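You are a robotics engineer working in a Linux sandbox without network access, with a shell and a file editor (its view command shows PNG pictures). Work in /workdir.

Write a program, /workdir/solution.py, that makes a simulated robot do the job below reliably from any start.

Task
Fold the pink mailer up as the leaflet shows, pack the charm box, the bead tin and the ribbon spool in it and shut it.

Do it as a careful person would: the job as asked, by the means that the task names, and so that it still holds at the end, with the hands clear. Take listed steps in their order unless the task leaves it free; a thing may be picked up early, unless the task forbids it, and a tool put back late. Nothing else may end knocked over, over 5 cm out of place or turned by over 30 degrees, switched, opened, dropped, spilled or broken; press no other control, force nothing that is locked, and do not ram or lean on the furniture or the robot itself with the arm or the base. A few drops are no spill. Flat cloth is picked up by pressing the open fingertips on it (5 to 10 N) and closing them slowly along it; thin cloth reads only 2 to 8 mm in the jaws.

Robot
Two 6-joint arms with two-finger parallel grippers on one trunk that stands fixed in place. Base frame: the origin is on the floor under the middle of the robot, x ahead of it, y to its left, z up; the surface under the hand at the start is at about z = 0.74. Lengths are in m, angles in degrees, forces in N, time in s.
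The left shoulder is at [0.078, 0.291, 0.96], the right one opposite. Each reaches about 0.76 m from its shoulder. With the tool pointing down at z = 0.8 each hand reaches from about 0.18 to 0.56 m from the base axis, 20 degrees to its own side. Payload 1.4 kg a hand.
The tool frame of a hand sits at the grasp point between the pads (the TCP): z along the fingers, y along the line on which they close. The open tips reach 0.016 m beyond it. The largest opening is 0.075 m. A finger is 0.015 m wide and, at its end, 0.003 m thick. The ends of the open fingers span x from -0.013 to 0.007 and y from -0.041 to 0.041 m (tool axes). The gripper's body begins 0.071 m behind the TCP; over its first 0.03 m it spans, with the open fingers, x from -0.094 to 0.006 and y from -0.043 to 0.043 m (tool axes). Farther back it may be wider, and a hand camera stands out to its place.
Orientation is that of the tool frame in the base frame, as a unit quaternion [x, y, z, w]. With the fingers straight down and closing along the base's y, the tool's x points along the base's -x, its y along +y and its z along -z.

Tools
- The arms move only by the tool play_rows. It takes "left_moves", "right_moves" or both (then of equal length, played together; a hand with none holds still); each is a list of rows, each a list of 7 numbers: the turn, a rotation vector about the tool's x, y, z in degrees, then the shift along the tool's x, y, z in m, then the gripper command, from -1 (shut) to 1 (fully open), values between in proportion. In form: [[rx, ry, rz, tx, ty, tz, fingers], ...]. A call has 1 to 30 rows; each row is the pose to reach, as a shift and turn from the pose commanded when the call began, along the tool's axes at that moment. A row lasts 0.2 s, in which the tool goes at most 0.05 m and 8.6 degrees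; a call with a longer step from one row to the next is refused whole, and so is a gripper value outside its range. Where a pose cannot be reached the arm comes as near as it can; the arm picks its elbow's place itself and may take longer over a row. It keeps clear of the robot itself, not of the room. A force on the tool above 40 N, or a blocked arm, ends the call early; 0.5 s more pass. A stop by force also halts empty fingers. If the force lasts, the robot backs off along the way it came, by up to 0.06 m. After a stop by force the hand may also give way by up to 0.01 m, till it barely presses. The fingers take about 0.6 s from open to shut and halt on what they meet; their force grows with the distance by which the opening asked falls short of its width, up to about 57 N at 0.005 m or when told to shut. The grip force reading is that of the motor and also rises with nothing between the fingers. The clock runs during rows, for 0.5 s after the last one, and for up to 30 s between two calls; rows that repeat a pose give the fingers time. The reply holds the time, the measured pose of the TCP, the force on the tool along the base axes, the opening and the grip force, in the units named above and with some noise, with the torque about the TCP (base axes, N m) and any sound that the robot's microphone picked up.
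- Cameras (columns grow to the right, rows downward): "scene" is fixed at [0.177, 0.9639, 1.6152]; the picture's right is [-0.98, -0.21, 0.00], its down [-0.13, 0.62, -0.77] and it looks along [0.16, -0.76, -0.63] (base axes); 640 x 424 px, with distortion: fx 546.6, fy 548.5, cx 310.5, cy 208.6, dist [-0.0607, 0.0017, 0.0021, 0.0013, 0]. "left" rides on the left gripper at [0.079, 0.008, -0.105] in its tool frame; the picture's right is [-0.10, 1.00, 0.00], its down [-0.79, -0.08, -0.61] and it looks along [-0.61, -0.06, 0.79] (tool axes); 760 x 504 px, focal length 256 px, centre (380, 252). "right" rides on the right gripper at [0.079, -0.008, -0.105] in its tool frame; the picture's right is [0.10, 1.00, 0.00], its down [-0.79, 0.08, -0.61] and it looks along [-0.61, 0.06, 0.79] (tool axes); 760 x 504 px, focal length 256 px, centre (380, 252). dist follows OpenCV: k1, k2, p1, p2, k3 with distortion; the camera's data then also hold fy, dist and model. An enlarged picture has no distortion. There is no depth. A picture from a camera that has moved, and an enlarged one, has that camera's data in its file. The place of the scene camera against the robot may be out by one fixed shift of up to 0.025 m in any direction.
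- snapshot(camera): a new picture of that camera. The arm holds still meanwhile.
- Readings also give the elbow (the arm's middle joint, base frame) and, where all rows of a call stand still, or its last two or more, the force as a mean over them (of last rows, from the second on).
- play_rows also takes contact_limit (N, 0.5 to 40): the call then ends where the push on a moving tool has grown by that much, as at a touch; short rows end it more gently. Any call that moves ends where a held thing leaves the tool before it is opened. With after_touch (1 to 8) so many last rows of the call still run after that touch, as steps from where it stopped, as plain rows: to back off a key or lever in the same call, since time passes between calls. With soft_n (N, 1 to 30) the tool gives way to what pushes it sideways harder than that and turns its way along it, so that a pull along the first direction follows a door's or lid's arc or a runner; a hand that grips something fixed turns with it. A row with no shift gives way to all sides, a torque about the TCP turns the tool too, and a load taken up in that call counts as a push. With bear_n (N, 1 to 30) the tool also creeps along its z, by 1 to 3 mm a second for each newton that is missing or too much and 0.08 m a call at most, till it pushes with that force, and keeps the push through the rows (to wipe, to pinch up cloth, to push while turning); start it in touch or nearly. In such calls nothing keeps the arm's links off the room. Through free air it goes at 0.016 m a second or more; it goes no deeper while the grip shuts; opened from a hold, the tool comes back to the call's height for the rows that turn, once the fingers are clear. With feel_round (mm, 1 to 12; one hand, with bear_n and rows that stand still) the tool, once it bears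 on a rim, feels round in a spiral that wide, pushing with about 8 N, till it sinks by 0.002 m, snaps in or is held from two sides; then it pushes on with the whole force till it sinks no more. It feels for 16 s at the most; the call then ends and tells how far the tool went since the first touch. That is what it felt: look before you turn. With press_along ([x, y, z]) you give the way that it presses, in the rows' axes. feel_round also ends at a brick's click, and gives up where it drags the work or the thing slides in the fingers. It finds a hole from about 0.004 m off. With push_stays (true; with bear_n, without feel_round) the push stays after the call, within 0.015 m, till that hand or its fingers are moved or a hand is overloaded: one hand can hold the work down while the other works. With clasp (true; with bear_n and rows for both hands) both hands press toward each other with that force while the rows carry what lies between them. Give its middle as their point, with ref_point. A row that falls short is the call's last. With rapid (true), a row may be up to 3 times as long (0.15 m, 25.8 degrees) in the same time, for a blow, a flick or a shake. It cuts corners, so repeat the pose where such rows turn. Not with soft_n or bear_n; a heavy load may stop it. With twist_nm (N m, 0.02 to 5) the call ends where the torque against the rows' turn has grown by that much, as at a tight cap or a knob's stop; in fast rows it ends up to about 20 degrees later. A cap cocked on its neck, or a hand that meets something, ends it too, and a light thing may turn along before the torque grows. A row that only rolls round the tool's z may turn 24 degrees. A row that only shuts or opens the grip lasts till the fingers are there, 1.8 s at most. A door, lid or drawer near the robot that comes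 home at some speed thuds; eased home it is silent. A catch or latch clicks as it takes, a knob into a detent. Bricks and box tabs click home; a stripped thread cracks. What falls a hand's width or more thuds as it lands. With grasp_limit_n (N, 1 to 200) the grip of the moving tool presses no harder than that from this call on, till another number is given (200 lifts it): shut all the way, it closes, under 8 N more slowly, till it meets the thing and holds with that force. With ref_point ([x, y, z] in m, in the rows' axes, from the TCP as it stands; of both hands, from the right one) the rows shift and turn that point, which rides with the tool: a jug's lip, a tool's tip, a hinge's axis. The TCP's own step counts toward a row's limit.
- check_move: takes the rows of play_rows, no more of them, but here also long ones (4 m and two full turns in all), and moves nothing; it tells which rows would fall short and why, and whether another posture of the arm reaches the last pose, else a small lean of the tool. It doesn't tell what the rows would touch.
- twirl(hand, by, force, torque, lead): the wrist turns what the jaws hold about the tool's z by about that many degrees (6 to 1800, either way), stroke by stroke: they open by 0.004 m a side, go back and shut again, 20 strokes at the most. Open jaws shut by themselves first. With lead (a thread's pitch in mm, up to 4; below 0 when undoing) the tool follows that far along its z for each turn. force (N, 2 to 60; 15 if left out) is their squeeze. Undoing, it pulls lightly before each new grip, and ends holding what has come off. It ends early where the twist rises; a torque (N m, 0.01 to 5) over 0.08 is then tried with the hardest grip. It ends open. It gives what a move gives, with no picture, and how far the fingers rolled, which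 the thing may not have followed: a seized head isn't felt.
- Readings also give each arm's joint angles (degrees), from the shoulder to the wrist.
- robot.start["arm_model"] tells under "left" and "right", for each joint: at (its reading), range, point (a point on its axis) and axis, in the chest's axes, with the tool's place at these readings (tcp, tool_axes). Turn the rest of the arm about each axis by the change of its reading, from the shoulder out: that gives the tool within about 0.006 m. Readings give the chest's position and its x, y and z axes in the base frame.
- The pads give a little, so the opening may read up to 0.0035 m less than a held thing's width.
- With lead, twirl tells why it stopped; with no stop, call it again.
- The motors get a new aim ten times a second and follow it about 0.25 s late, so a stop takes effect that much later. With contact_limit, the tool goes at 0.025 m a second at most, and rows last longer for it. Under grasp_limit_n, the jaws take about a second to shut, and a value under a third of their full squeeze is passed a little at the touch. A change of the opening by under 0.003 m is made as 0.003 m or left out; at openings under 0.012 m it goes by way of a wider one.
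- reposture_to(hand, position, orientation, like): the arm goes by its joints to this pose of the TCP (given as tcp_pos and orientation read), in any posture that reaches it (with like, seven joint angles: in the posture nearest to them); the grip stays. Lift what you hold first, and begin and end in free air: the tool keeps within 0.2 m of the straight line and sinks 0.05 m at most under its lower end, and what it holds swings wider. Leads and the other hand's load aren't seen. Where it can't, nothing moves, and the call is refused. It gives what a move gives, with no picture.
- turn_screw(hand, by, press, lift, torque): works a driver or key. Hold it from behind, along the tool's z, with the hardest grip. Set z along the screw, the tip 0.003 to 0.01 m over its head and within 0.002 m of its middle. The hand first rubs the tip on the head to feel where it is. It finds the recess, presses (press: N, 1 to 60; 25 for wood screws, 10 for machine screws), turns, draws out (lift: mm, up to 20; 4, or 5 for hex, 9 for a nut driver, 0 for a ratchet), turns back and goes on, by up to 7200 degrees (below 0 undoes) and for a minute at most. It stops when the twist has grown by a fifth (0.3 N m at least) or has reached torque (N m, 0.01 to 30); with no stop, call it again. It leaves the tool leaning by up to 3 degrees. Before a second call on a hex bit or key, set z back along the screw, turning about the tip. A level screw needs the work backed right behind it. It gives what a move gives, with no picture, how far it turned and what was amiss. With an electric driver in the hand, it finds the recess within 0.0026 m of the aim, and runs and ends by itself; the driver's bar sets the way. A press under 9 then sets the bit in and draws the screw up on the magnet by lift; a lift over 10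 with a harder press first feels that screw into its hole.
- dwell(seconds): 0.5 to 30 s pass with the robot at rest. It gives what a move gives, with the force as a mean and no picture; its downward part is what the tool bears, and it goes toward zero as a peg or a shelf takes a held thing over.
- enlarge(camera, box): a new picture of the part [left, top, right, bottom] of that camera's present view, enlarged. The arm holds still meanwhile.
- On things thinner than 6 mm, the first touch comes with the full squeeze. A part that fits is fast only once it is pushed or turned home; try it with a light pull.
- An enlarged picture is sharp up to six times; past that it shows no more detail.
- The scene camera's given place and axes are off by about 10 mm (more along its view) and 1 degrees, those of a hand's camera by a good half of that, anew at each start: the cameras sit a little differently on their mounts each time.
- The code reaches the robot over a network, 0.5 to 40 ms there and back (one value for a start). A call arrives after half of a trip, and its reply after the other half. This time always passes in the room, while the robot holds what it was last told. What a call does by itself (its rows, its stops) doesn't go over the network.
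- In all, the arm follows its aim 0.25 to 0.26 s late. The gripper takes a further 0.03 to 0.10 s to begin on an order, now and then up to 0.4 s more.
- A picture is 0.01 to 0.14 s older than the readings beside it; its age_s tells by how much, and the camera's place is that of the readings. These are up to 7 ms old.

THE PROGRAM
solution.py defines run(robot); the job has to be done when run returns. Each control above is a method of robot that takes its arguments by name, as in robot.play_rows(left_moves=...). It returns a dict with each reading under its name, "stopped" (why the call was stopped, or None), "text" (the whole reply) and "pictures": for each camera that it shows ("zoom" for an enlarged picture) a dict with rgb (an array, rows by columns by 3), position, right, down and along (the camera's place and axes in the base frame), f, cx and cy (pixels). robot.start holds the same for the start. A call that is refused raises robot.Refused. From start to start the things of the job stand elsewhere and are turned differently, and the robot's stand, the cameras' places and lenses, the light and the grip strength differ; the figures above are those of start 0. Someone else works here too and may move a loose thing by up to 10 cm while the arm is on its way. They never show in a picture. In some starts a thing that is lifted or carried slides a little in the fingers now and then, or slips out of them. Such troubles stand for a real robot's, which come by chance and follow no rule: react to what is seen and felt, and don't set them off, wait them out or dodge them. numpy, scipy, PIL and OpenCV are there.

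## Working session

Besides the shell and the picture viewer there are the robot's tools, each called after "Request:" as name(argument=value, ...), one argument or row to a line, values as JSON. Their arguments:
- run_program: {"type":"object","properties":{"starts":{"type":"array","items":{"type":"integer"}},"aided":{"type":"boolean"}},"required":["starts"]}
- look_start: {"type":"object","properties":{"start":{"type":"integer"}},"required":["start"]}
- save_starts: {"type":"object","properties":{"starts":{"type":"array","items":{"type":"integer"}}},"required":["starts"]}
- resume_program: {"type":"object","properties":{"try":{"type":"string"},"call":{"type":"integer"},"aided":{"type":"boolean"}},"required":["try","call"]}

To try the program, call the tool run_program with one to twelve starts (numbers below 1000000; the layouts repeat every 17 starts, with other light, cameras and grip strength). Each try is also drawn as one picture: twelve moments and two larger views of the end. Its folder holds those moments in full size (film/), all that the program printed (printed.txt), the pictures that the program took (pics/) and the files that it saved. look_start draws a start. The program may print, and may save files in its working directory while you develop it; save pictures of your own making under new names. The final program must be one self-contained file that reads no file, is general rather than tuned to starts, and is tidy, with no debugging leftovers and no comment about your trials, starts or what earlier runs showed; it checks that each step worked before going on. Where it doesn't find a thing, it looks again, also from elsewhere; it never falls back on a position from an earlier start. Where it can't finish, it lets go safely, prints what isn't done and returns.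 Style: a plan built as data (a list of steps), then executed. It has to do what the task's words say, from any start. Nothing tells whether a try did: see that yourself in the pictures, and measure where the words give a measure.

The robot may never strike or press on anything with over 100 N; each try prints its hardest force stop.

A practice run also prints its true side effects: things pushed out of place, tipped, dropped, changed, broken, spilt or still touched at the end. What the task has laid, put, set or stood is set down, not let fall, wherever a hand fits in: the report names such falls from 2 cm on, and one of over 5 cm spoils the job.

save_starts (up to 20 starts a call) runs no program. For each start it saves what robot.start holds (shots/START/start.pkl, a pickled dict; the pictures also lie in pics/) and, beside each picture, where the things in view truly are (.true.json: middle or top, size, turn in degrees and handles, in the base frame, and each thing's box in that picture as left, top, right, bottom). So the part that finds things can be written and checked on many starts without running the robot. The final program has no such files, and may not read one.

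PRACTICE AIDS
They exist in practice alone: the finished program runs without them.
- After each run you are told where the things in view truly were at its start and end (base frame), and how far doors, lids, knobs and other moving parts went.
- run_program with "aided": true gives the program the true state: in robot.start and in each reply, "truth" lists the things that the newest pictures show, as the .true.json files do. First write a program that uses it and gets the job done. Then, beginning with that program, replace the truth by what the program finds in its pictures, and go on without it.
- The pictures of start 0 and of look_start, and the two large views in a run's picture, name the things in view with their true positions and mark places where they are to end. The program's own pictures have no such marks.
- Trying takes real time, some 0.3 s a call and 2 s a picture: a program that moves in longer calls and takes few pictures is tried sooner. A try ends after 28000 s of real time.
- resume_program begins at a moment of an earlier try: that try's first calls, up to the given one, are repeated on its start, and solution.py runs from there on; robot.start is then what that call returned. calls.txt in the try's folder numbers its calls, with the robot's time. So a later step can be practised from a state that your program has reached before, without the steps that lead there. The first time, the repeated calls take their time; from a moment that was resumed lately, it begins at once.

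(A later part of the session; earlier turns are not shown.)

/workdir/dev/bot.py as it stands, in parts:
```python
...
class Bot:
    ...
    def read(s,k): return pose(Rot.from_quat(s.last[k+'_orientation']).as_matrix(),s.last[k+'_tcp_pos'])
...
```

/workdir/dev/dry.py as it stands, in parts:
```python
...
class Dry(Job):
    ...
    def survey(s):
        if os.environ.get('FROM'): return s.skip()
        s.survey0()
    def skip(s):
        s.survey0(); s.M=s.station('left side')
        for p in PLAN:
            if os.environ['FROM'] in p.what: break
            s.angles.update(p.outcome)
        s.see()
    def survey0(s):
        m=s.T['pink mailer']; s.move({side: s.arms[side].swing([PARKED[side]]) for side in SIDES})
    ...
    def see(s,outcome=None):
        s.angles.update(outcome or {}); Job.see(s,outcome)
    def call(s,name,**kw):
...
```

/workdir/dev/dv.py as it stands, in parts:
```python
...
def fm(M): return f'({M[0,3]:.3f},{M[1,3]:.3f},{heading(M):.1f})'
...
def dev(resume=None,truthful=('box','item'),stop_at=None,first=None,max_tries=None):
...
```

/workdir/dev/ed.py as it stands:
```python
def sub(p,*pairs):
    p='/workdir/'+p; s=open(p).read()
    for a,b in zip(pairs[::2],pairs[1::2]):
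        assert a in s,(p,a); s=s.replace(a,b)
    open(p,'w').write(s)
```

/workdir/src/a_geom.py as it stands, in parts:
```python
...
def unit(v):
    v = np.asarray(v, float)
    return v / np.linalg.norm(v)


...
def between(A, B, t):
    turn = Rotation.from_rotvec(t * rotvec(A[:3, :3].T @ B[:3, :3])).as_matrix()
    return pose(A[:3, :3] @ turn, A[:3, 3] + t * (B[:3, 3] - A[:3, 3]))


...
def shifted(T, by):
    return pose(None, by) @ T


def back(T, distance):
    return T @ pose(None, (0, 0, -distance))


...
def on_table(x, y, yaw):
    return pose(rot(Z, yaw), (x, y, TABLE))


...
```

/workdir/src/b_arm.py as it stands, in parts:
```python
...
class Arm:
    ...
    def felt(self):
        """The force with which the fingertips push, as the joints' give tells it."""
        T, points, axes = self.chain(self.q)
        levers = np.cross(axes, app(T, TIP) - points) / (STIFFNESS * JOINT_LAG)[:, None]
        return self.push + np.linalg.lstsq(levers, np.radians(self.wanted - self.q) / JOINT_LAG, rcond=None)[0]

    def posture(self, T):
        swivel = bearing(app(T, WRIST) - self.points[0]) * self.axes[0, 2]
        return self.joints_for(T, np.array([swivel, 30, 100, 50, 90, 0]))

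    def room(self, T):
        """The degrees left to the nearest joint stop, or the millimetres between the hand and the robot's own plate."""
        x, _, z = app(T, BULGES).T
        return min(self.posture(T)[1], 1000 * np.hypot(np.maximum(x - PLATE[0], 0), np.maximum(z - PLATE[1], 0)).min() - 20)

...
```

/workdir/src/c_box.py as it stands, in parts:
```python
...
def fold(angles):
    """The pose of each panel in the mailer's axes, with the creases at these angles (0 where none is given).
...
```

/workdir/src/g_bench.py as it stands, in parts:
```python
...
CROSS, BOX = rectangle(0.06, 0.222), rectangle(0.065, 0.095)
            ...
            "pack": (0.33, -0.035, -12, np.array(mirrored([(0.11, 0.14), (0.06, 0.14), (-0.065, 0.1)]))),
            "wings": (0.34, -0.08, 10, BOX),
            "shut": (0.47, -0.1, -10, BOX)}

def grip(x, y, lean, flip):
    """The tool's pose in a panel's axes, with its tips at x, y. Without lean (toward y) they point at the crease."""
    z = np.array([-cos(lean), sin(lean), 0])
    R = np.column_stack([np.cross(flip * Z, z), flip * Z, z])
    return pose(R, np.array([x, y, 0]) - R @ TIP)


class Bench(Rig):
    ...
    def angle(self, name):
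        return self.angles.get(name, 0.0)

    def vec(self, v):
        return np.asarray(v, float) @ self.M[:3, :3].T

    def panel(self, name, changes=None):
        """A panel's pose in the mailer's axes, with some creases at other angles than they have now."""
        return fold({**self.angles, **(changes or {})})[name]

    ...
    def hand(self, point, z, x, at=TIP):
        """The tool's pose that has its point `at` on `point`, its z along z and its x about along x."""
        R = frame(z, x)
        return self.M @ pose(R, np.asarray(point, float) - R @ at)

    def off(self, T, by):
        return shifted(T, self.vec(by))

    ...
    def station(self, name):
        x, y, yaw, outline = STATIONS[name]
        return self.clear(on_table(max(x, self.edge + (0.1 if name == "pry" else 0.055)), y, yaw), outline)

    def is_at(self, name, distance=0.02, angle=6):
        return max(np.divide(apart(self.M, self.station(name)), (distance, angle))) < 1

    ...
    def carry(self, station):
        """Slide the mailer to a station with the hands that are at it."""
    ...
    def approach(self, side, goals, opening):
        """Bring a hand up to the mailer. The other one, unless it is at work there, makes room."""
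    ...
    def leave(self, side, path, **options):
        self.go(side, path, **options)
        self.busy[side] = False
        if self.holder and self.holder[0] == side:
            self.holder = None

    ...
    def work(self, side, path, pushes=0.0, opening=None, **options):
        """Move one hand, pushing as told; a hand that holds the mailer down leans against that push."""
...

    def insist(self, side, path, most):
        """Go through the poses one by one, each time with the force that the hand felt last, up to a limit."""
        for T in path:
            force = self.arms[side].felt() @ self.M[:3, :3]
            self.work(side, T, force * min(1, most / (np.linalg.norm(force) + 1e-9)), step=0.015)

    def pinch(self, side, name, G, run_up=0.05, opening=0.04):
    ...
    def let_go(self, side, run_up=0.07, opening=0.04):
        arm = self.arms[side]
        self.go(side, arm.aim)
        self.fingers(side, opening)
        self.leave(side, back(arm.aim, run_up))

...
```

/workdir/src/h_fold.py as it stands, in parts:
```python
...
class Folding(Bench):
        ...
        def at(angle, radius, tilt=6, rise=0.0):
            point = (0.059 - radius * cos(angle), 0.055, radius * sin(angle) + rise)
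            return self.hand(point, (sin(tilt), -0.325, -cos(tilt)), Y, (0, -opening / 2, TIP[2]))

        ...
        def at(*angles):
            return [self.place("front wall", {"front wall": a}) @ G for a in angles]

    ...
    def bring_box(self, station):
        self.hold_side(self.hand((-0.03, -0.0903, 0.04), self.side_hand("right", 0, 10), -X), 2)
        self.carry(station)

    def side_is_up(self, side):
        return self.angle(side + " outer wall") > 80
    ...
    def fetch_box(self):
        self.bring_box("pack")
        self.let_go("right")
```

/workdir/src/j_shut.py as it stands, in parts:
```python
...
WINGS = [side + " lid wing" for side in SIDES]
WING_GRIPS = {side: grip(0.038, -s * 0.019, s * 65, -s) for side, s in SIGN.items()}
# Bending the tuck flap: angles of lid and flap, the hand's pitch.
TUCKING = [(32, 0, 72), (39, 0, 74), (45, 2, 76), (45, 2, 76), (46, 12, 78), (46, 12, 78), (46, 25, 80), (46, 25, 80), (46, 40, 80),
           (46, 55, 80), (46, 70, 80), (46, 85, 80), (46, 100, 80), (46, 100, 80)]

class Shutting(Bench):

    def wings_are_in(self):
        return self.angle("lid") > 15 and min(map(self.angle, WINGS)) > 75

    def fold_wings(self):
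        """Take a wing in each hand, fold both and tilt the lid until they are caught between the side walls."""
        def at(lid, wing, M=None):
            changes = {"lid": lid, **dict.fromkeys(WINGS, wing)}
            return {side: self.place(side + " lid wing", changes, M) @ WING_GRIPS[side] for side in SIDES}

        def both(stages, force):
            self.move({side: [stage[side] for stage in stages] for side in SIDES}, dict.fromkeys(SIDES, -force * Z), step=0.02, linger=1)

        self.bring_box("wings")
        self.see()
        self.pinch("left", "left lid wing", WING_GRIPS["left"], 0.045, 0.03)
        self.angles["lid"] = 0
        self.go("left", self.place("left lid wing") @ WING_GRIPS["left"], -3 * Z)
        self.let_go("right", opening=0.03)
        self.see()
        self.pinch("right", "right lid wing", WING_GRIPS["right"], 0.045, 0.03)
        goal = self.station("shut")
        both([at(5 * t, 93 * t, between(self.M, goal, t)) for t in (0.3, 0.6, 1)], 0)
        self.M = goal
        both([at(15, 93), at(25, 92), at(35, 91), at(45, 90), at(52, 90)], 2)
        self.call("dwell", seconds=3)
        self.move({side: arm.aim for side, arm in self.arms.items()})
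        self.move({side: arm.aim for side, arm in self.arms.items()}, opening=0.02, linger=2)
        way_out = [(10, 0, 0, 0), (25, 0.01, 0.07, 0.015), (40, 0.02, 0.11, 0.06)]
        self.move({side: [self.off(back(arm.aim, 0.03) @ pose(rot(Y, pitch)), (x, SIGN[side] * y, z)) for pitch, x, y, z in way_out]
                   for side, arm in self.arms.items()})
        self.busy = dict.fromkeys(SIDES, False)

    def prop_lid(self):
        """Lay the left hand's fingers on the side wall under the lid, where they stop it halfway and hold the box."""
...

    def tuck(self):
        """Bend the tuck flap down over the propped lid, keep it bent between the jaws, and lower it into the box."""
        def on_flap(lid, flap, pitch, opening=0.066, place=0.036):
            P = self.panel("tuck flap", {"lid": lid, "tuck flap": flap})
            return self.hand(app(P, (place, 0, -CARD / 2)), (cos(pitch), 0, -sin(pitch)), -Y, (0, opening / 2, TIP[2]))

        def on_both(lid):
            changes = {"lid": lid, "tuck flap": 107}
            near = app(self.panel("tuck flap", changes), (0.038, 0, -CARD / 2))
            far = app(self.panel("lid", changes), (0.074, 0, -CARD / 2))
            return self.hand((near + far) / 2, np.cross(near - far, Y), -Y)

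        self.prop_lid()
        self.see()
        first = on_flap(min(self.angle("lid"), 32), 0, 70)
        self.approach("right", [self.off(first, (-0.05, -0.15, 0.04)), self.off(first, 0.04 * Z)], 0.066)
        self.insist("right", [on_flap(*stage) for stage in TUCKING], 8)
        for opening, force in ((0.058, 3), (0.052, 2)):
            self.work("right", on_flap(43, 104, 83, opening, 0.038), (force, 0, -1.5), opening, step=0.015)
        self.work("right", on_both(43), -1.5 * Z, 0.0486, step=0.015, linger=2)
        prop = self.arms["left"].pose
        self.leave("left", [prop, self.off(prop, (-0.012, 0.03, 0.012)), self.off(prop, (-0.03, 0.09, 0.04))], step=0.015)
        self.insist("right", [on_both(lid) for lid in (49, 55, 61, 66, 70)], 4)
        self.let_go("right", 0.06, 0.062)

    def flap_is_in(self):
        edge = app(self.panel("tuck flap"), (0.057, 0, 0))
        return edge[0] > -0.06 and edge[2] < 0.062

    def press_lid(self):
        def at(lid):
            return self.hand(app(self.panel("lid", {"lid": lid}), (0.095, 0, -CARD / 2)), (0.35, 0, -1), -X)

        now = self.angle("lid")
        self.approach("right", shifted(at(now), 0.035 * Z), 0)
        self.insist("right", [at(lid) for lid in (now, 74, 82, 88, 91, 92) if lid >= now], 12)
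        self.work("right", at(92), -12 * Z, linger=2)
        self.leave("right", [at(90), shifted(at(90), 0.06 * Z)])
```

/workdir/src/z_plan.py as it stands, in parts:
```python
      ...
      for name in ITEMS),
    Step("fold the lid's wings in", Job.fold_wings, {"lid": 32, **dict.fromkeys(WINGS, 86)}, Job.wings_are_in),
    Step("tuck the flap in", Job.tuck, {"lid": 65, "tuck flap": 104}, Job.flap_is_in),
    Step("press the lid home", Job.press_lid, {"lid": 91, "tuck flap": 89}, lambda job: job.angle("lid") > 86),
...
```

```bash
cd /workdir; export OMP_NUM_THREADS=1; python3 - <<'E'
import sys; sys.path.insert(0,'dev')
from ed import sub
sub('src/j_shut.py','grip(0.038, -s * 0.019, s * 65, -s)','grip(0.033, -s * 0.027, s * 71, -s)',
'''        self.bring_box("wings")
        self.see()
''','''        if not self.is_at("wings"):
            self.bring_box("wings")
            self.see()
''','''        self.let_go("right", opening=0.03)
''','',
'''both([at(5 * t, 93 * t, between(self.M, goal, t)) for t in (0.3, 0.6, 1)], 0)''','''both([at(6 * t, 86 * t, between(self.M, goal, t)) for t in (0.3, 0.6, 1)], 0)''',
'''both([at(15, 93), at(25, 92), at(35, 91), at(45, 90), at(52, 90)], 2)
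        self.call("dwell", seconds=3)''','''both([at(12, 93), at(25, 92), at(35, 91), at(47, 90), at(58, 90)], 2)
        self.call("dwell", seconds=8)''',
'''        def on_both(lid):
            changes = {"lid": lid, "tuck flap": 107}
            near = app(self.panel("tuck flap", changes), (0.038, 0, -CARD / 2))
            far = app(self.panel("lid", changes), (0.074, 0, -CARD / 2))
            return self.hand((near + far) / 2, np.cross(near - far, Y), -Y)
''','''        def on_both(lid, opening=0.0486):
            """One fingertip on the lid, the other on the flap, but never below the front wall's top."""
            changes = {"lid": lid, "tuck flap": 107}
            near = app(self.panel("tuck flap", changes), (0.038, 0, -CARD / 2))
            far = app(self.panel("lid", changes), (0.074, 0, -CARD / 2))
            across = unit(np.maximum(near, (-1, -1, 0.066)) - far)
            return self.hand(far + across * opening / 2, np.cross(across, Y), -Y)
''','''        first = on_flap(min(self.angle("lid"), 32), 0, 70)
''','''        lid, bent = self.angle("lid"), self.angle("tuck flap")
        first = on_flap(lid, bent, 70)
''','''[on_flap(*stage) for stage in TUCKING], 8)''','''[on_flap(max(stage[0], lid), max(stage[1], bent), stage[2]) for stage in TUCKING], 8)''',
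'''on_flap(43, 104, 83, opening, 0.038)''','''on_flap(42, 104, 83, opening, 0.038)''','on_both(43), -1.5','on_both(42), -1.5',
'''        self.insist("right", [on_both(lid) for lid in (49, 55, 61, 66, 70)], 4)
        self.let_go("right", 0.06, 0.062)
''','''        self.insist("right", [on_both(lid) for lid in (49, 55, 61, 66, 71, 76, 81)], 5)
        self.work("right", on_both(85, 0.06), -6 * Z, 0.06, step=0.01, linger=2)
        self.work("right", on_both(91, 0.06), -10 * Z, step=0.01, linger=3)
        self.leave("right", [on_both(89, 0.06), shifted(on_both(89, 0.06), 0.08 * Z)])
''')
sub('src/h_fold.py','''        self.carry(station)
''','''        self.carry(station)
        self.let_go("right")
''','''        self.bring_box("pack")
        self.let_go("right")
''','''        self.bring_box("pack")
''')
sub('src/z_plan.py','''{"lid": 32, **dict''','{"lid": 34, **dict','{"lid": 65, "tuck flap": 104}','{"lid": 90, "tuck flap": 89}')
sub('dev/dry.py',"s.angles.update(p.outcome)\n","s.angles.update(p.outcome)\n            if 'pack the' in p.what: s.packed[p.what[9:]]=0; s.M=s.station('pack')\n")
E
FROM=wings timeout 500 python3 dev/dry.py; cat > solution.py <<'E'
import sys; sys.path.insert(0,'/workdir/dev')
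from dv import *
run=dev(resume=('079',701),max_tries=1)
E
grep -n "^70[01] " runs/079_start3/calls.txt; head -3 runs/079_start3/calls.txt
```

```text
15 TROUBLE fold the lid's wings in the left hand cannot reach [0.423 0.042 0.933] [27, 192]
fold_wings:27 rooml all -5..-4
both:22 rooml 4:-17
both:22 roomr 4:2
fold_wings:37 roomr 4:-1
700:700 670.4 s enlarge
701:701 670.5 s enlarge
1 0.1 s check_move
2 3.6 s play_rows
3 3.9 s check_move
```

```bash
cd /workdir; export OMP_NUM_THREADS=1; cat > /tmp/t2.py <<'E'
import sys; sys.argv=['x','1','2']; sys.path.insert(0,'/workdir/dev')
from dry import *
A0={}
for p in PLAN[:14]: A0.update(p.outcome)
for k in range(17):
    s=Dry(k); s.survey(); print(k,round(s.edge,3),fm(s.station('wings')),fm(s.station('shut')),end=' | ' if k%3<2 else '\n')
print()
def T(side,M,lid,w=0): return M@fold({**A0,'lid':lid,**dict.fromkeys(WINGS,w)})[side+' lid wing']@WING_GRIPS[side]
L,R=s.arms['left'],s.arms['right']
for x in (.3,.325,.34):
  for y in (-.04,-.08,-.12):
    o=f'{x} {y}: '
    for yaw in (-12,0,10,20,30):
        M=on_table(x,y,yaw); o+=f' | {yaw}: '+' '.join(str(int(v)) for v in (L.room(back(T('left',M,-20),.035)),L.room(T('left',M,-20)),L.room(T('left',M,0)),R.room(back(T('right',M,0),.035)),R.room(T('right',M,0))))
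    print(o)
print(L.posture(back(T('left',on_table(.34,-.08,10),-20),.045)))
for x in (.44,.47,.5):
  for y in (-.06,-.1,-.13):
    o=f'{x} {y}: '
    for yaw in (-20,-10,0,10):
        M=on_table(x,y,yaw); o+=f' | {yaw}: '+' '.join(str(int(a.room(T(a.side,M,l,w)))) for a in (L,R) for l,w in ((6,86),(12,93),(58,90)))
    print(o)
E
python3 /tmp/t2.py
```

```text
0 0.164 (0.340,-0.080,10.0) (0.470,-0.100,-10.0) | 1 0.251 (0.340,-0.080,10.0) (0.470,-0.100,-10.0) | 2 0.162 (0.340,-0.080,10.0) (0.470,-0.100,-10.0)
3 0.213 (0.340,-0.080,10.0) (0.470,-0.100,-10.0) | 4 0.281 (0.340,-0.085,10.0) (0.470,-0.135,-10.0) | 5 0.266 (0.340,-0.085,10.0) (0.470,-0.100,-10.0)
6 0.166 (0.340,-0.080,10.0) (0.470,-0.100,-10.0) | 7 0.261 (0.340,-0.080,10.0) (0.470,-0.100,-10.0) | 8 0.272 (0.340,-0.080,10.0) (0.470,-0.100,-10.0)
9 0.157 (0.340,-0.080,10.0) (0.470,-0.100,-10.0) | 10 0.206 (0.340,-0.080,10.0) (0.470,-0.100,-10.0) | 11 0.276 (0.340,-0.080,10.0) (0.470,-0.100,-10.0)
12 0.273 (0.340,-0.080,10.0) (0.470,-0.100,-10.0) | 13 0.182 (0.340,-0.080,10.0) (0.470,-0.100,-10.0) | 14 0.099 (0.340,-0.080,10.0) (0.470,-0.100,-10.0)
15 0.222 (0.340,-0.110,10.0) (0.470,-0.100,-10.0) | 16 0.138 (0.340,-0.080,10.0) (0.470,-0.100,-10.0) | 
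0.3 -0.04:  | -12: -90 -8 31 33 41 | 0: 0 8 37 28 36 | 10: 11 19 42 23 31 | 20: 20 28 45 18 26 | 30: 29 37 40 12 20
0.3 -0.08:  | -12: -90 -90 29 30 39 | 0: -3 6 37 26 34 | 10: 11 19 42 22 30 | 20: 22 29 46 17 25 | 30: 31 39 47 12 18
0.3 -0.12:  | -12: -90 -90 27 28 36 | 0: -11 2 35 24 32 | 10: 9 18 41 20 28 | 20: 22 29 45 15 19 | 30: 32 40 47 10 11
0.325 -0.04:  | -12: -90 -90 27 32 40 | 0: -8 2 35 27 34 | 10: 6 14 40 21 29 | 20: 17 25 45 15 23 | 30: 26 34 45 8 16
0.325 -0.08:  | -12: -90 -90 26 30 38 | 0: -90 0 34 25 33 | 10: 5 14 40 20 28 | 20: 18 26 44 14 22 | 30: 28 36 47 8 16
0.325 -0.12:  | -12: -90 -90 23 27 36 | 0: -90 -90 32 23 31 | 10: 3 12 38 18 26 | 20: 18 25 43 13 19 | 30: 29 36 46 8 10
0.34 -0.04:  | -12: -90 -90 25 31 39 | 0: -19 -2 33 25 33 | 10: 3 11 39 20 27 | 20: 15 23 44 13 21 | 30: 25 32 47 5 14
0.34 -0.08:  | -12: -90 -90 23 29 37 | 0: -90 -9 32 24 31 | 10: 1 10 38 18 26 | 20: 15 23 43 12 20 | 30: 26 34 46 6 14
0.34 -0.12:  | -12: -90 -90 20 27 35 | 0: -90 -90 30 22 30 | 10: -2 8 37 17 25 | 20: 15 23 41 11 18 | 30: 27 34 45 5 10
(array([26.3165, 49.5571, 45.6478, 89.153, 63.0146, -51.3494]), np.float64(-1.1529886521784647))
0.44 -0.06:  | -20: 42 54 11 47 52 13 | -10: 42 53 16 50 52 5 | 0: 41 49 23 51 52 1 | 10: 39 44 21 52 54 -3
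0.44 -0.1:  | -20: 36 49 17 50 46 5 | -10: 37 48 22 52 46 0 | 0: 36 44 30 53 48 -6 | 10: 33 38 18 53 50 -9
0.44 -0.13:  | -20: 24 45 21 50 43 0 | -10: 31 43 28 52 43 -5 | 0: 30 39 28 54 45 -12 | 10: 27 32 17 54 48 -12
0.47 -0.06:  | -20: 36 51 14 46 51 17 | -10: 38 50 18 48 56 10 | 0: 38 47 26 49 59 5 | 10: 36 42 24 49 60 1
0.47 -0.1:  | -20: 21 44 20 49 53 9 | -10: 30 44 24 50 54 4 | 0: 31 41 34 51 55 -1 | 10: 29 35 21 50 58 -2
0.47 -0.13:  | -20: -90 32 24 50 50 4 | -10: 10 36 29 52 51 0 | 0: 19 35 32 52 53 -5 | 10: 21 29 20 51 56 -5
0.5 -0.06:  | -20: 19 44 18 43 49 21 | -10: 29 46 21 45 54 15 | 0: 32 44 28 46 56 9 | 10: 31 39 27 45 57 6
0.5 -0.1:  | -20: -90 30 23 46 53 14 | -10: -3 34 27 48 57 9 | 0: 16 36 34 48 59 4 | 10: 21 31 24 47 59 3
0.5 -0.13:  | -20: -90 11 27 48 56 10 | -10: -90 19 31 49 59 5 | 0: -90 21 35 49 60 0 | 10: -90 18 22 47 60 1
```

```bash
cd /workdir; export OMP_NUM_THREADS=1; python3 - <<'E'
import sys; sys.path.insert(0,'dev')
from ed import sub
sub('src/j_shut.py','''        both([at(6 * t, 86 * t, between(self.M, goal, t)) for t in (0.3, 0.6, 1)], 0)
''','''        stages = [(2, 30, 0.25), (4, 60, 0.5), (6, 86, 0.7), (12, 93, 0.85), (22, 92, 1)]
        both([at(lid, wing, between(self.M, goal, t)) for lid, wing, t in stages], 0)
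''','both([at(12, 93), at(25, 92), at(35, 91),','both([at(35, 91),','WING_GRIPS["left"], 0.045','WING_GRIPS["left"], 0.04','WING_GRIPS["right"], 0.045','WING_GRIPS["right"], 0.04')
sub('src/g_bench.py','(0.34, -0.08, 10, BOX)','(0.325, -0.08, 17, BOX)','(0.47, -0.1, -10, BOX)','(0.48, -0.085, -14, BOX)')
E
FROM=wings timeout 500 python3 dev/dry.py
```

```text
(no output)
```

Request:
resume_program(
  try="079_start3",
  call=701,
  aided=true,
)

```text
start 3: the program ran to its end; ended at 747 s after 76 calls; force stops 0; side effects: none; picture: runs/080_start3/film.png
truly, at the start (base frame, m): pink mailer middle [0.344, -0.135, 0.741], turned -83.0 degrees; charm box middle [0.335, 0.172, 0.752], turned -99.0 degrees; pink mailer inside top [0.348, -0.134, 0.743], turned -83.0 degrees; bead tin middle [0.422, 0.152, 0.752], turned -113.0 degrees; ribbon spool middle [0.51, 0.132, 0.752], turned -88.0 degrees; pink mailer front wall middle [0.255, -0.146, 0.741], turned to 0.0 degrees (shut 90.0, open 0.0); order tray middle [0.422, 0.152, 0.744], turned -103.0 degrees; pink mailer left outer wall middle [0.329, -0.01, 0.741], turned to -0.0 degrees (shut 90.0, open 0.0); pink mailer left front ear middle [0.242, -0.03, 0.741], turned to -0.0 degrees (shut 90.0, open 0.0); pink mailer back wall middle [0.434, -0.123, 0.741], turned to -0.0 degrees (shut 90.0, open 0.0); pink mailer left inner wall middle [0.321, 0.058, 0.741], turned to 0.0 degrees (shut 90.0, open 0.0); pink mailer right outer wall middle [0.36, -0.259, 0.741], turned to -0.0 degrees (shut 90.0, open 0.0); pink mailer right front ear middle [0.27, -0.261, 0.741], turned to -0.0 degrees (shut 90.0, open 0.0); pink mailer left wall top middle [0.325, 0.024, 0.741], turned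 to 0.0 degrees (shut 90.0, open 0.0); pink mailer left back ear middle [0.419, -0.008, 0.741], turned to 0.0 degrees (shut 90.0, open 0.0); pink mailer right back ear middle [0.447, -0.239, 0.741], turned to 0.0 degrees (shut 90.0, open 0.0)
truly, at the end (base frame, m): pink mailer middle [0.49, -0.08, 0.741], turned -105.0 degrees; charm box middle [0.495, -0.02, 0.751], turned 165.0 degrees; bead tin middle [0.477, -0.063, 0.752], turned 142.0 degrees; ribbon spool middle [0.465, -0.109, 0.751], turned 176.0 degrees; pink mailer tuck flap middle [0.49, -0.08, 0.935], turned to -5.8 degrees (shut 90.0, open 0.0); pink mailer left lid wing middle [0.524, 0.0, 0.847], turned to 81.2 degrees (shut 90.0, open 0.0); pink mailer right lid wing middle [0.48, -0.165, 0.847], turned to 82.6 degrees (shut 90.0, open 0.0); pink mailer lid middle [0.523, -0.088, 0.856], turned to 24.2 degrees (shut 90.0, open 0.0); pink mailer left wall top middle [0.513, 0.008, 0.805], turned to 85.9 degrees (shut 90.0, open 0.0); pink mailer right wall top middle [0.467, -0.167, 0.805], turned to 81.3 degrees (shut 90.0, open 0.0); pink mailer left front ear middle [0.481, 0.016, 0.772], turned to 89.5 degrees (shut 90.0, open 0.0); pink mailer left inner wall middle [0.512, 0.004, 0.774], turned to 93.4 degrees (shut 90.0, open 0.0); pink mailer left outer wall middle [0.514, 0.011, 0.773], turned to 89.6 degrees (shut 90.0, open 0.0); pink mailer right outer wall middle [0.466, -0.17, 0.773], turned to 89.6 degrees (shut 90.0, open 0.0); pink mailer right inner wall middle [0.468, -0.163, 0.775], turned to 98.0 degrees (shut 90.0, open 0.0); pink mailer front wall middle [0.433, -0.065, 0.773], turned to 89.5 degrees (shut 90.0, open 0.0)
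truly, parts that move: pink mailer front wall turns from 90 (shut) to 0 (open) degrees: 0 at the start, 0 to 89.5 on the way, 89.5 at the end; pink mailer left outer wall turns from 90 (shut) to 0 (open) degrees: -0 at the start, -0 to 89.8 on the way, 89.6 at the end; pink mailer left front ear turns from 90 (shut) to 0 (open) degrees: -0 at the start, -0 to 89.6 on the way, 89.5 at the end; pink mailer back wall turns from 90 (shut) to 0 (open) degrees: -0 at the start, -0 to 91.2 on the way, 91 at the end; pink mailer left inner wall turns from 90 (shut) to 0 (open) degrees: 0 at the start, 0 to 98.4 on the way, 93.4 at the end; pink mailer right outer wall turns from 90 (shut) to 0 (open) degrees: -0 at the start, -0 to 90.2 on the way, 89.6 at the end; pink mailer right front ear turns from 90 (shut) to 0 (open) degrees: -0 at the start, -0 to 89.7 on the way, 89.5 at the end; pink mailer left wall top turns from 90 (shut) to 0 (open) degrees: 0 at the start, 0 to 85.9 on the way, 85.9 at the end
Not done: tuck the flap in, and the steps after it.
```

```bash
cd /workdir; cut -c1-210 runs/080_start3/log.txt | grep -v -E "work_through|take:|look_for"
```

```text
== fold the lid's wings in #1 call 701 t=670
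703 hold_side:211    r[-42 -92 108] e[0 2 1] f[-0 0.1 -0.2] w35.0 l[-132 369 212] e[-1 0 2] f[0.1 -0.1 0.9] w56.0 |0,-0,-0 t0 
706 hold_side:212    r[-34 -90 40] e[4 0 0] f[0.5 -0 0.1] w35.0 |0,-0,-0 t0 
708 hold_side:213    r[-34 -91 39] e[3 0 1] f[0.3 -0.1 0.9] w9.2 |-0,-1,0 t0 
710 hold_side:214    r[-34 -91 39] e[4 0 1] f[0.3 -0.2 -0.8] w9.2 |-0,-1,0 t0 
712 bring_box:218    r[13 -115 39] e[2 -2 1] f[0.3 -0.3 -0.7] w9.0 |-1,-20,29 t0 
714 bring_box:218    r[-31 -88 39] e[1 -2 1] f[0.2 -0.4 -2] w9.0 |2,1,-0 t0 
716 bring_box:219    r[-31 -88 39] e[0 -3 1] f[0.1 -0.4 -0] w9.0 |2,1,-0 t0 
718 bring_box:219    r[-31 -88 39] e[0 -3 1] f[0.1 -0.4 -0] w40.0 |2,1,-0 t0 
720 bring_box:219    r[-44 -90 109] e[1 0 0] f[0.5 -0.2 -1.2] w40.0 |2,1,-0 t0 
722 fold_wings:26    l[9 153 282] e[-2 -1 -1] f[-0.1 -0.2 -0.8] w56.0 r[-93 -126 283] e[0 -2 0] f[-0.4 -0.4 1.2] w40.0 |3,1,-0 t0 
  seen (0.327,-0.078,16.8) FW=90 LOW=90 LFE=90 BW=90 LIW=98 ROW=90 RFE=90 LWT=81 LBE=90 RBE=90 RIW=98 RWT=81 LID=-20
726 fold_wings:27    l[97 129 176] e[0 -1 0] f[-0.3 -0.5 -1.2] w30.0 r[-151 -341 212] e[-2 -2 2] f[-0.3 -0.1 0.4] w40.0 |-0,-0,-0 t0 
729 fold_wings:27    l[86 118 141] e[-1 -2 -1] f[-0.4 -0.1 -0.7] w30.0 |-0,-0,-0 t0 
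731 fold_wings:27    l[85 117 141] e[-1 -2 -1] f[-0.3 -0.1 -0.9] w2.0 |0,-0,-0 t0 
733 fold_wings:29    l[58 118 145] e[0 -3 -1] f[0.3 -0.7 -4.9] w2.0 |1,-1,0 t0 LID=-1
735 fold_wings:30    r[-93 -128 284] e[1 0 -1] f[0.1 0 -0.7] w40.0 |1,-1,0 t0 
  seen (0.328,-0.079,17.3) FW=90 LOW=90 LFE=90 BW=91 LIW=98 ROW=90 RFE=90 LWT=81 LBE=90 RBE=90 RIW=98 RWT=81
738 fold_wings:31    r[57 -131 181] e[2 3 1] f[-0 0.2 0.6] w30.2 |-0,0,-0 t0 
740 fold_wings:31    r[60 -118 142] e[-1 3 2] f[-0.2 0.2 0.5] w30.2 |-0,1,-0 t0 
742 fold_wings:31    r[58 -118 141] e[1 3 4] f[-0.1 0.2 1.2] w2.2 |0,0,0 t0 
744 both:22          l[191 16 141] e[-7 3 -15] f[0.6 -1.7 -3.6] w2.0 r[95 -117 132] e[4 -3 -7] f[3 -1.2 -2.2] w2.2 |140,-40,-36 t1 RLW=86 LID=10 LLW=96 TF=-6
746 both:22          l[-21 81 90] e[-6 1 -12] f[-1.1 0.1 -3] w2.0 r[-22 -81 87] e[-5 -1 -9] f[0.3 0.6 -3.1] w2.2 |5,-0,-2 t0 RLW=90 LID=49 LLW=92
749 fold_wings:38    l[-21 82 90] e[-6 0 -12] f[-2 0.2 -0.9] w2.0 r[-23 -82 88] e[-5 -1 -10] f[1.1 0.7 -2.7] w2.2 |5,-0,-1 t0 
751 fold_wings:39    l[-26 86 79] e[-1 -3 -1] f[-0 -0.3 -0.8] w19.9 r[-26 -84 82] e[-1 2 -4] f[1.8 0.8 -1.4] w20.2 |5,-0,-1 t0 RLW=83 LID=25 LLW=84
753 fold_wings:41    l[-40 190 136] e[-2 2 -2] f[-0.5 0.2 0.1] w19.9 r[-44 -192 133] e[1 0 2] f[-1.1 -0.3 1.9] w20.2 |5,-0,-1 t0 
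  seen (0.485,-0.086,-15.0) FW=90 LOW=90 LFE=90 BW=91 LIW=98 ROW=90 RFE=90 LWT=81 LBE=90 RBE=90 RIW=98 RWT=81 RLW=83 LID=25 LLW=84 TF=-6
== tuck the flap in #1 call 757 t=728
759 prop_lid:51      l[-55 144 99] e[-1 2 1] f[0.2 0 -0.1] w0.0 r[-103 -403 214] e[0 -1 0] f[-0.1 -0.1 -0.8] w20.2 |-0,-0,-0 t0 
762 prop_lid:52      l[-29 67 74] e[-2 -3 -2] f[0.9 -1.2 -0.3] w0.0 |-0,-0,-0 t0 
764 prop_lid:53      l[-26 66 64] e[1 -2 4] f[0.9 -0.9 -2.2] w0.0 |1,-1,-1 t0 
766 prop_lid:54      l[-27 66 60] e[1 -2 6] f[0.6 -0.6 -10.9] w0.0 |1,-1,-1 t0 LIW=95 LWT=86
768 tuck:71          r[-5 -179 282] e[0 0 1] f[-0 -0.3 1.3] w20.2 |1,-1,-1 t0 
  seen (0.486,-0.088,-16.0) FW=90 LOW=90 LFE=90 BW=91 LIW=94 ROW=90 RFE=90 LWT=86 LBE=90 RBE=90 RIW=98 RWT=81 RLW=83 LID=25 LLW=83 TF=-6
769 tuck:74          r[-4 -178 282] e[0 0 1] f[-0 -0.3 1.3] w20.2 |0,0,-0 t0 
Trouble in the step 'tuck the flap in': the right hand cannot reach [0.509 -0.094 1.006]
  seen (0.486,-0.086,-15.2) FW=90 LOW=90 LFE=90 BW=91 LIW=93 ROW=90 RFE=90 LWT=86 LBE=90 RBE=90 RIW=98 RWT=81 RLW=83 LID=24 LLW=81 TF=-6
Not done: tuck the flap in, and the steps after it.
```

```bash
cd /workdir; export OMP_NUM_THREADS=1; python3 - <<'E'
import sys; sys.path.insert(0,'dev')
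from ed import sub
sub('src/j_shut.py','grip(0.033, -s * 0.027, s * 71, -s)','grip(0.038, -s * 0.019, s * 65, -s)',
'''        stages = [(2, 30, 0.25), (4, 60, 0.5), (6, 86, 0.7), (12, 93, 0.85), (22, 92, 1)]
        both([at(lid, wing, between(self.M, goal, t)) for lid, wing, t in stages], 0)
''','''        both([at(5 * t, 93 * t, between(self.M, goal, t)) for t in (0.3, 0.6, 1)], 0)
''','both([at(35, 91), at(47, 90), at(58, 90)], 2)','both([at(15, 93), at(25, 92), at(35, 91), at(45, 90), at(52, 90)], 2.5)',
'first = on_flap(lid, bent, 70)','first = on_flap(lid, bent, 62)','[(32, 0, 72), (39','[(32, 0, 68), (39')
sub('src/g_bench.py','(0.48, -0.085, -14, BOX)','(0.468, -0.095, -11, BOX)','(0.325, -0.08, 17, BOX)','(0.33, -0.08, 13, BOX)')
sub('src/z_plan.py','''{"lid": 34, **dict''','{"lid": 27, **dict')
E
sed -i 's/{"lid": 27, \*\*dict/{"lid": 22, "tuck flap":-6, **dict/' src/z_plan.py; FROM=wings timeout 500 python3 dev/dry.py;  sed -i 's/{"lid": 22, "tuck flap":-6, \*\*dict/{"lid": 27, **dict/' src/z_plan.py
```

```text
fold_wings:37 roomr 4:0
```

Request:
resume_program(
  try="079_start3",
  call=701,
  aided=true,
)

```text
start 3: the program ran to its end; ended at 783 s after 136 calls; force stops 0; side effects: none; picture: runs/081_start3/film.png
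truly, at the start (base frame, m): pink mailer middle [0.344, -0.135, 0.741], turned -83.0 degrees; charm box middle [0.335, 0.172, 0.752], turned -99.0 degrees; pink mailer inside top [0.348, -0.134, 0.743], turned -83.0 degrees; bead tin middle [0.422, 0.152, 0.752], turned -113.0 degrees; ribbon spool middle [0.51, 0.132, 0.752], turned -88.0 degrees; pink mailer front wall middle [0.255, -0.146, 0.741], turned to 0.0 degrees (shut 90.0, open 0.0); order tray middle [0.422, 0.152, 0.744], turned -103.0 degrees; pink mailer left outer wall middle [0.329, -0.01, 0.741], turned to -0.0 degrees (shut 90.0, open 0.0); pink mailer left front ear middle [0.242, -0.03, 0.741], turned to -0.0 degrees (shut 90.0, open 0.0); pink mailer back wall middle [0.434, -0.123, 0.741], turned to -0.0 degrees (shut 90.0, open 0.0); pink mailer left inner wall middle [0.321, 0.058, 0.741], turned to 0.0 degrees (shut 90.0, open 0.0); pink mailer right outer wall middle [0.36, -0.259, 0.741], turned to -0.0 degrees (shut 90.0, open 0.0); pink mailer right front ear middle [0.27, -0.261, 0.741], turned to -0.0 degrees (shut 90.0, open 0.0); pink mailer left wall top middle [0.325, 0.024, 0.741], turned to 0.0 degrees (shut 90.0, open 0.0); pink mailer left back ear middle [0.419, -0.008, 0.741], turned to 0.0 degrees (shut 90.0, open 0.0); pink mailer right back ear middle [0.447, -0.239, 0.741], turned to 0.0 degrees (shut 90.0, open 0.0)
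truly, at the end (base frame, m): pink mailer middle [0.451, -0.095, 0.742], turned -97.0 degrees; charm box middle [0.455, -0.035, 0.752], turned 173.0 degrees; bead tin middle [0.486, -0.085, 0.752], turned 151.0 degrees; ribbon spool middle [0.479, -0.134, 0.752], turned -175.0 degrees; pink mailer tuck flap middle [0.445, -0.094, 0.929], turned to 26.8 degrees (shut 90.0, open 0.0); pink mailer left lid wing middle [0.482, -0.001, 0.851], turned to 51.0 degrees (shut 90.0, open 0.0); pink mailer right lid wing middle [0.456, -0.183, 0.85], turned to 79.0 degrees (shut 90.0, open 0.0); pink mailer lid middle [0.487, -0.099, 0.858], turned to 22.3 degrees (shut 90.0, open 0.0); pink mailer left wall top middle [0.461, -0.005, 0.804], turned to 94.8 degrees (shut 90.0, open 0.0); pink mailer right wall top middle [0.44, -0.185, 0.805], turned to 81.4 degrees (shut 90.0, open 0.0); pink mailer left outer wall middle [0.461, -0.002, 0.773], turned to 89.6 degrees (shut 90.0, open 0.0); pink mailer left front ear middle [0.428, -0.002, 0.772], turned to 89.5 degrees (shut 90.0, open 0.0); pink mailer left inner wall middle [0.46, -0.009, 0.773], turned to 84.9 degrees (shut 90.0, open 0.0); pink mailer right outer wall middle [0.44, -0.188, 0.773], turned to 89.6 degrees (shut 90.0, open 0.0); pink mailer right inner wall middle [0.441, -0.181, 0.775], turned to 97.9 degrees (shut 90.0, open 0.0); pink mailer front wall middle [0.392, -0.088, 0.773], turned to 89.6 degrees (shut 90.0, open 0.0)
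truly, parts that move: pink mailer front wall turns from 90 (shut) to 0 (open) degrees: 0 at the start, 0 to 89.6 on the way, 89.6 at the end; pink mailer left outer wall turns from 90 (shut) to 0 (open) degrees: -0 at the start, -0 to 89.9 on the way, 89.6 at the end; pink mailer left front ear turns from 90 (shut) to 0 (open) degrees: -0 at the start, -0 to 89.6 on the way, 89.5 at the end; pink mailer back wall turns from 90 (shut) to 0 (open) degrees: -0 at the start, -0 to 91.2 on the way, 90 at the end; pink mailer left inner wall turns from 90 (shut) to 0 (open) degrees: 0 at the start, 0 to 98.4 on the way, 84.9 at the end; pink mailer right outer wall turns from 90 (shut) to 0 (open) degrees: -0 at the start, -0 to 90.2 on the way, 89.6 at the end; pink mailer right front ear turns from 90 (shut) to 0 (open) degrees: -0 at the start, -0 to 89.7 on the way, 89.5 at the end; pink mailer left wall top turns from 90 (shut) to 0 (open) degrees: 0 at the start, 0 to 95.2 on the way, 94.8 at the end
Not done: fold the lid's wings in, and the steps after it.
```

```bash
cd /workdir; cut -c1-210 runs/081_start3/log.txt | grep -v -E "work_through|take:|look_for" | tail -n +16
```

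```text
733 fold_wings:29    l[58 123 136] e[0 -2 1] f[0.2 -0.6 -4.6] w2.2 |0,-0,0 t0 LID=-1
735 fold_wings:30    r[-84 -136 285] e[0 1 -1] f[0.2 0.2 -0.4] w40.0 |0,-0,-0 t0 
  seen (0.332,-0.079,13.0) FW=90 LOW=90 LFE=90 BW=91 LIW=98 ROW=90 RFE=90 LWT=81 LBE=90 RBE=90 RIW=98 RWT=81
738 fold_wings:31    r[60 -138 174] e[-1 1 -1] f[0.3 0.2 -1.4] w30.2 |-0,0,-0 t0 
740 fold_wings:31    r[60 -121 134] e[-1 0 2] f[-0 -0.2 0.3] w30.2 |0,0,-0 t0 
742 fold_wings:31    r[59 -121 134] e[-1 0 2] f[0.1 -0.2 0.1] w2.2 |0,0,1 t0 
744 both:22          l[171 25 133] e[2 -4 -1] f[0.9 -0.6 -0.5] w2.2 r[103 -123 131] e[5 -2 1] f[1 -0.7 -0.7] w2.2 |127,-43,-25 t0 RLW=90 LID=4 LLW=94 TF=-13
746 both:22          l[-21 84 75] e[-1 -1 2] f[-2.2 0.5 -1.2] w2.2 r[-22 -81 76] e[0 -1 1] f[0.1 -0.3 -1.6] w2.2 |4,1,-1 t0 RLW=88 LID=51 LLW=90
749 fold_wings:37    l[-21 84 77] e[-1 -1 0] f[-1.3 0.3 0.4] w2.2 r[-23 -81 77] e[1 -1 1] f[2.2 0.1 -1.2] w2.2 |4,1,-0 t0 
751 fold_wings:38    l[-23 86 76] e[1 -3 2] f[-0.6 0 -0] w20.2 r[-23 -83 76] e[1 0 1] f[1.2 -0.1 -0.6] w20.2 |4,2,-0 t0 RLW=84 LID=28 LLW=85
753 fold_wings:40    l[-37 191 135] e[-1 2 0] f[-0 0.1 -0] w20.2 r[-38 -191 133] e[1 -1 2] f[-0.8 -0.3 1.5] w20.2 |4,2,-0 t0 TF=1
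  seen (0.472,-0.094,-11.5) FW=90 LOW=90 LFE=90 BW=91 LIW=98 ROW=90 RFE=90 LWT=81 LBE=90 RBE=90 RIW=98 RWT=81 RLW=84 LID=28 LLW=85
== tuck the flap in #1 call 757 t=728
759 prop_lid:50      l[-55 144 99] e[-1 2 1] f[-0.7 0.9 0.4] w0.0 r[-117 -386 214] e[-1 -1 0] f[-0.1 -0.1 -0.5] w20.2 |-0,-0,-0 t0 
762 prop_lid:51      l[-28 66 74] e[-4 -2 -1] f[0.6 -0.9 0.1] w0.0 |-0,-0,-0 t0 
764 prop_lid:52      l[-27 65 64] e[1 -1 4] f[0.6 -0.9 -2.7] w0.0 |1,-2,-1 t0 
766 prop_lid:53      l[-28 64 60] e[2 -1 6] f[0.2 -0 -10.3] w0.0 |1,-2,-1 t0 LIW=98
768 tuck:70          r[-17 -176 281] e[1 1 2] f[0.1 -0.2 0.8] w20.2 |1,-2,-1 t0 
  seen (0.473,-0.096,-12.0) FW=90 LOW=90 LFE=90 BW=91 LIW=97 ROW=90 RFE=90 LWT=82 LBE=90 RBE=90 RIW=98 RWT=81 RLW=84 LID=27 LLW=85
771 tuck:73          r[19 -1 250] e[-1 1 1] f[0.3 0.2 0.4] w65.8 |0,0,0 t0 LWT=83
773 tuck:74          r[13 3 209] e[-4 -3 -8] f[-0.2 0 -0.3] w65.8 |0,0,0 t0 LIW=92 LWT=88 TF=3
775 tuck:74          r[-3 3 189] e[-2 -3 -1] f[-0.3 -0.1 -0.5] w65.8 |0,0,0 t0 RLW=87 LID=38 LLW=88
777 tuck:74          r[-8 2 180] e[-8 -2 -5] f[-1.2 -0.2 -1] w65.5 |0,0,0 t0 LIW=89 LWT=92 LID=41 TF=7
779 tuck:74          r[-9 2 180] e[-7 -2 -4] f[-2 -0.4 -1.4] w65.5 |0,0,0 t0 LIW=87 LWT=93
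781 tuck:74          r[-13 1 177] e[-9 -2 -9] f[-2.8 -0.4 -3.7] w65.5 |-0,-0,-0 t0 TF=12
783 tuck:74          r[-16 1 171] e[-6 -1 -4] f[-3.5 -0.5 -4.5] w65.2 |-0,-0,-0 t0 TF=20
785 tuck:74          r[-21 2 162] e[-4 -3 -3] f[-3.9 -0.7 -6.1] w65.2 |-1,-0,-1 t0 LIW=85 LWT=95 TF=36
787 tuck:74          r[-28 1 156] e[2 -2 3] f[-4 -0.8 -4.2] w65.5 |-1,-1,-1 t0 TF=46
789 tuck:74          r[-44 -5 143] e[16 5 7] f[-1.3 -0.4 -2.6] w65.5 |-1,-1,-1 t0 TF=59
791 tuck:74          r[-40 -4 133] e[13 4 8] f[0.6 -0.1 -0.9] w65.8 |-1,-1,-1 t0 TF=26
793 tuck:74          r[-26 3 128] e[2 -4 4] f[0.6 -0.5 0.1] w65.8 |-1,-1,-1 t0 LID=37
795 tuck:74          r[-22 -2 120] e[3 2 4] f[0.5 -0.2 1.4] w65.8 |-1,-1,-1 t0 
797 tuck:74          r[-10 3 121] e[-2 -3 -4] f[0.7 -0.2 0.2] w65.8 |-1,-1,-1 t0 LID=34
799 tuck:74          r[-9 2 119] e[-3 -2 -2] f[0.4 -0.1 0.4] w65.8 |-1,-1,-1 t0 LLW=86
801 tuck:76          r[1 3 123] e[-12 -3 -4] f[1.3 0.1 -2] w57.7 |-1,-1,-1 t0 RLW=84 LID=27 LLW=82 TF=29
803 tuck:76          r[1 4 123] e[-16 -4 -4] f[0.2 -0.2 -2.2] w52.1 |-1,-1,-1 t0 TF=32
    ! 805 stopped in row 3 (right hand): the held thing left the tool; the commanded pose is now the measured one
807 tuck:77          r[0 5 124] e[-15 -5 -7] f[-1.8 -0.5 -3.2] w48.7 |-1,-0,-1 t0 LLW=81 TF=29
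809 tuck:79          l[-64 155 89] e[3 0 8] f[-0 0.6 2.8] w0.0 |-2,-0,-1 t0 
    ! 811 stopped in row 2 (right hand): the held thing left the tool; the commanded pose is now the measured one
813 tuck:80          r[-14 2 118] e[-7 -3 -11] f[-2 -0.9 -5.2] w48.4 |-11,-2,-2 t0 LID=30 LLW=84 TF=32
815 tuck:80          r[-13 2 112] e[-12 -2 -13] f[-2.8 -0.8 -6.6] w48.7 |-11,-2,-2 t0 TF=44
817 tuck:80          r[-16 3 107] e[-13 -3 -17] f[-2.6 -0.4 -7.3] w48.7 |-16,-2,-2 t0 TF=54
819 tuck:80          r[-15 3 105] e[-16 -3 -23] f[-2.5 0.3 -7.3] w49.0 |-16,-2,-3 t0 TF=59
821 tuck:80          r[-15 4 103] e[-18 -4 -27] f[-2.3 0.9 -8.3] w49.0 |-17,-1,-3 t0 
823 tuck:80          r[-22 8 97] e[-14 -8 -25] f[0.5 0.6 -13.7] w50.7 |-16,1,-6 t2 RLW=88 LID=40 LLW=87 TF=49
825 tuck:80          r[-12 7 102] e[-26 -8 -33] f[0 0.9 -14.6] w50.1 |-16,1,-6 t7 
827 tuck:81          r[-16 9 97] e[-30 -9 -31] f[-1.8 0.1 -15.7] w62.4 |-5,0,-6 t3 TF=38
829 tuck:82          r[14 7 100] e[-60 -8 -33] f[-6.6 0.9 -19.5] w62.4 |1,0,-7 t25 LID=56
    ! 831 stopped in row 6 (right hand): the held thing left the tool; the commanded pose is now the measured one
833 tuck:83          r[-45 -3 150] e[-1 3 -4] f[0.1 0.3 -1.6] w59.6 |-35,-2,-2 t0 RLW=83 LID=25 LLW=80 TF=29
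  seen (0.446,-0.101,-7.1) FW=90 LOW=90 LFE=90 BW=90 LIW=85 ROW=90 RFE=90 LWT=95 LBE=90 RBE=90 RIW=98 RWT=81 RLW=79 LID=22 LLW=51 TF=27
Not done: fold the lid's wings in, and the steps after it.
```

```bash
cd /workdir; export OMP_NUM_THREADS=1; python3 - <<'E'
import sys; sys.path.insert(0,'dev')
from ed import sub
s=open('src/j_shut.py').read()
i=s.index('    def tuck(self):'); j=s.index('    def flap_is_in')
s=s[:i]+'''    def tuck(self):
        """Bend the tuck flap down over the propped lid, keep it bent between the jaws, and lower it into the box."""
        def on_flap(lid, flap, pitch, opening=0.066, place=0.038):
            P = self.panel("tuck flap", {"lid": lid, "tuck flap": flap})
            return self.hand(app(P, (place, 0, -CARD / 2)), (cos(pitch), 0, -sin(pitch)), -Y, (0, opening / 2, TIP[2])), P[:3, 2]

        def on_both(lid, opening):
            """One fingertip on the lid, the other on the flap, but never below the front wall's top."""
            changes = {"lid": lid, "tuck flap": 116}
            near = app(self.panel("tuck flap", changes), (0.041, 0, -CARD / 2))
            P = self.panel("lid", changes)
            far = app(P, (0.071, 0, -CARD / 2))
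            across = unit(np.maximum(near, (-1, -1, 0.068)) - far)
            return self.hand(far + across * opening / 2, np.cross(across, Y), -Y), P[:3, 2]

        self.prop_lid()
        self.see()
        lid, bent = self.angle("lid"), self.angle("tuck flap")
        first = on_flap(lid, bent, 62)[0]
        self.approach("right", [self.off(first, (-0.05, -0.15, 0.04)), self.off(first, 0.04 * Z)], 0.066)
        self.insist("right", [on_flap(max(lid, 33), bent, 68), on_flap(PROPPED, bent + 2, 73)], 1, 3)
        flaps = [flap for flap in (10, 20, 35, 50, 65, 80, 92, 100) if flap > bent]
        self.insist("right", [on_flap(PROPPED, flap, min(75 + flap / 5, 82)) for flap in flaps], 4, 9)
        for opening, force in ((0.058, 4), (0.052, 2)):
            self.work("right", on_flap(PROPPED - 1, 104, 84, opening, 0.04)[0], (force, 0, -3), opening, step=0.015)
        self.work("right", on_both(PROPPED - 1, 0.046)[0], -3 * Z, 0.046, step=0.015, linger=2)
        prop = self.arms["left"].pose
        self.leave("left", [prop, self.off(prop, (-0.012, 0.03, 0.012)), self.off(prop, (-0.03, 0.09, 0.04))], step=0.015)
        for lid, opening in LOWERING:
            self.arms["right"].opening = opening
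            self.insist("right", [on_both(lid, opening)], 3, 6 if lid < 85 else 12)
        T = on_both(*LOWERING[-1])[0]
        self.work("right", T, -11 * Z, linger=3)
        self.leave("right", [T, shifted(T, 0.08 * Z)])

'''+s[j:]
i=s.index('# Bending the tuck flap'); j=s.index('class Shutting')
s=s[:i]+'''PROPPED = 41   # the angle at which the lid's wing lands on the finger under it
# Lowering the lid with its flap between the jaws: its angle and their opening.
LOWERING = [(47, 0.046), (54, 0.046), (60, 0.046), (66, 0.046), (71, 0.046), (76, 0.05), (81, 0.056), (86, 0.062), (91, 0.062)]


'''+s[j:]
open('src/j_shut.py','w').write(s)
sub('src/j_shut.py','''self.insist("right", [at(lid) for lid in (now, 74, 82, 88, 91, 92) if lid >= now], 12)''','''self.insist("right", [(at(lid), -Z) for lid in (now, 74, 82, 88, 91, 92) if lid >= now], 2, 12)''')
sub('src/g_bench.py','''    def insist(self, side, path, most):
        """Go through the poses one by one, each time with the force that the hand felt last, up to a limit."""
        for T in path:
            force = self.arms[side].felt() @ self.M[:3, :3]
            self.work(side, T, force * min(1, most / (np.linalg.norm(force) + 1e-9)), step=0.015)
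''','''    def insist(self, side, stages, least, most):
        """Go to each stage's pose, pushing in its direction with the force that the hand felt last, within limits."""
        for T, direction in stages:
            force = np.clip(self.arms[side].felt() @ self.vec(direction), least, most)
            self.work(side, T, force * direction, step=0.015)
''')
E
FROM=wings timeout 500 python3 dev/dry.py; sed -i "s/'079',701/'081',757/" solution.py
```

```text
tuck:88 roomr all 2..2
fold_wings:37 roomr 4:0
```

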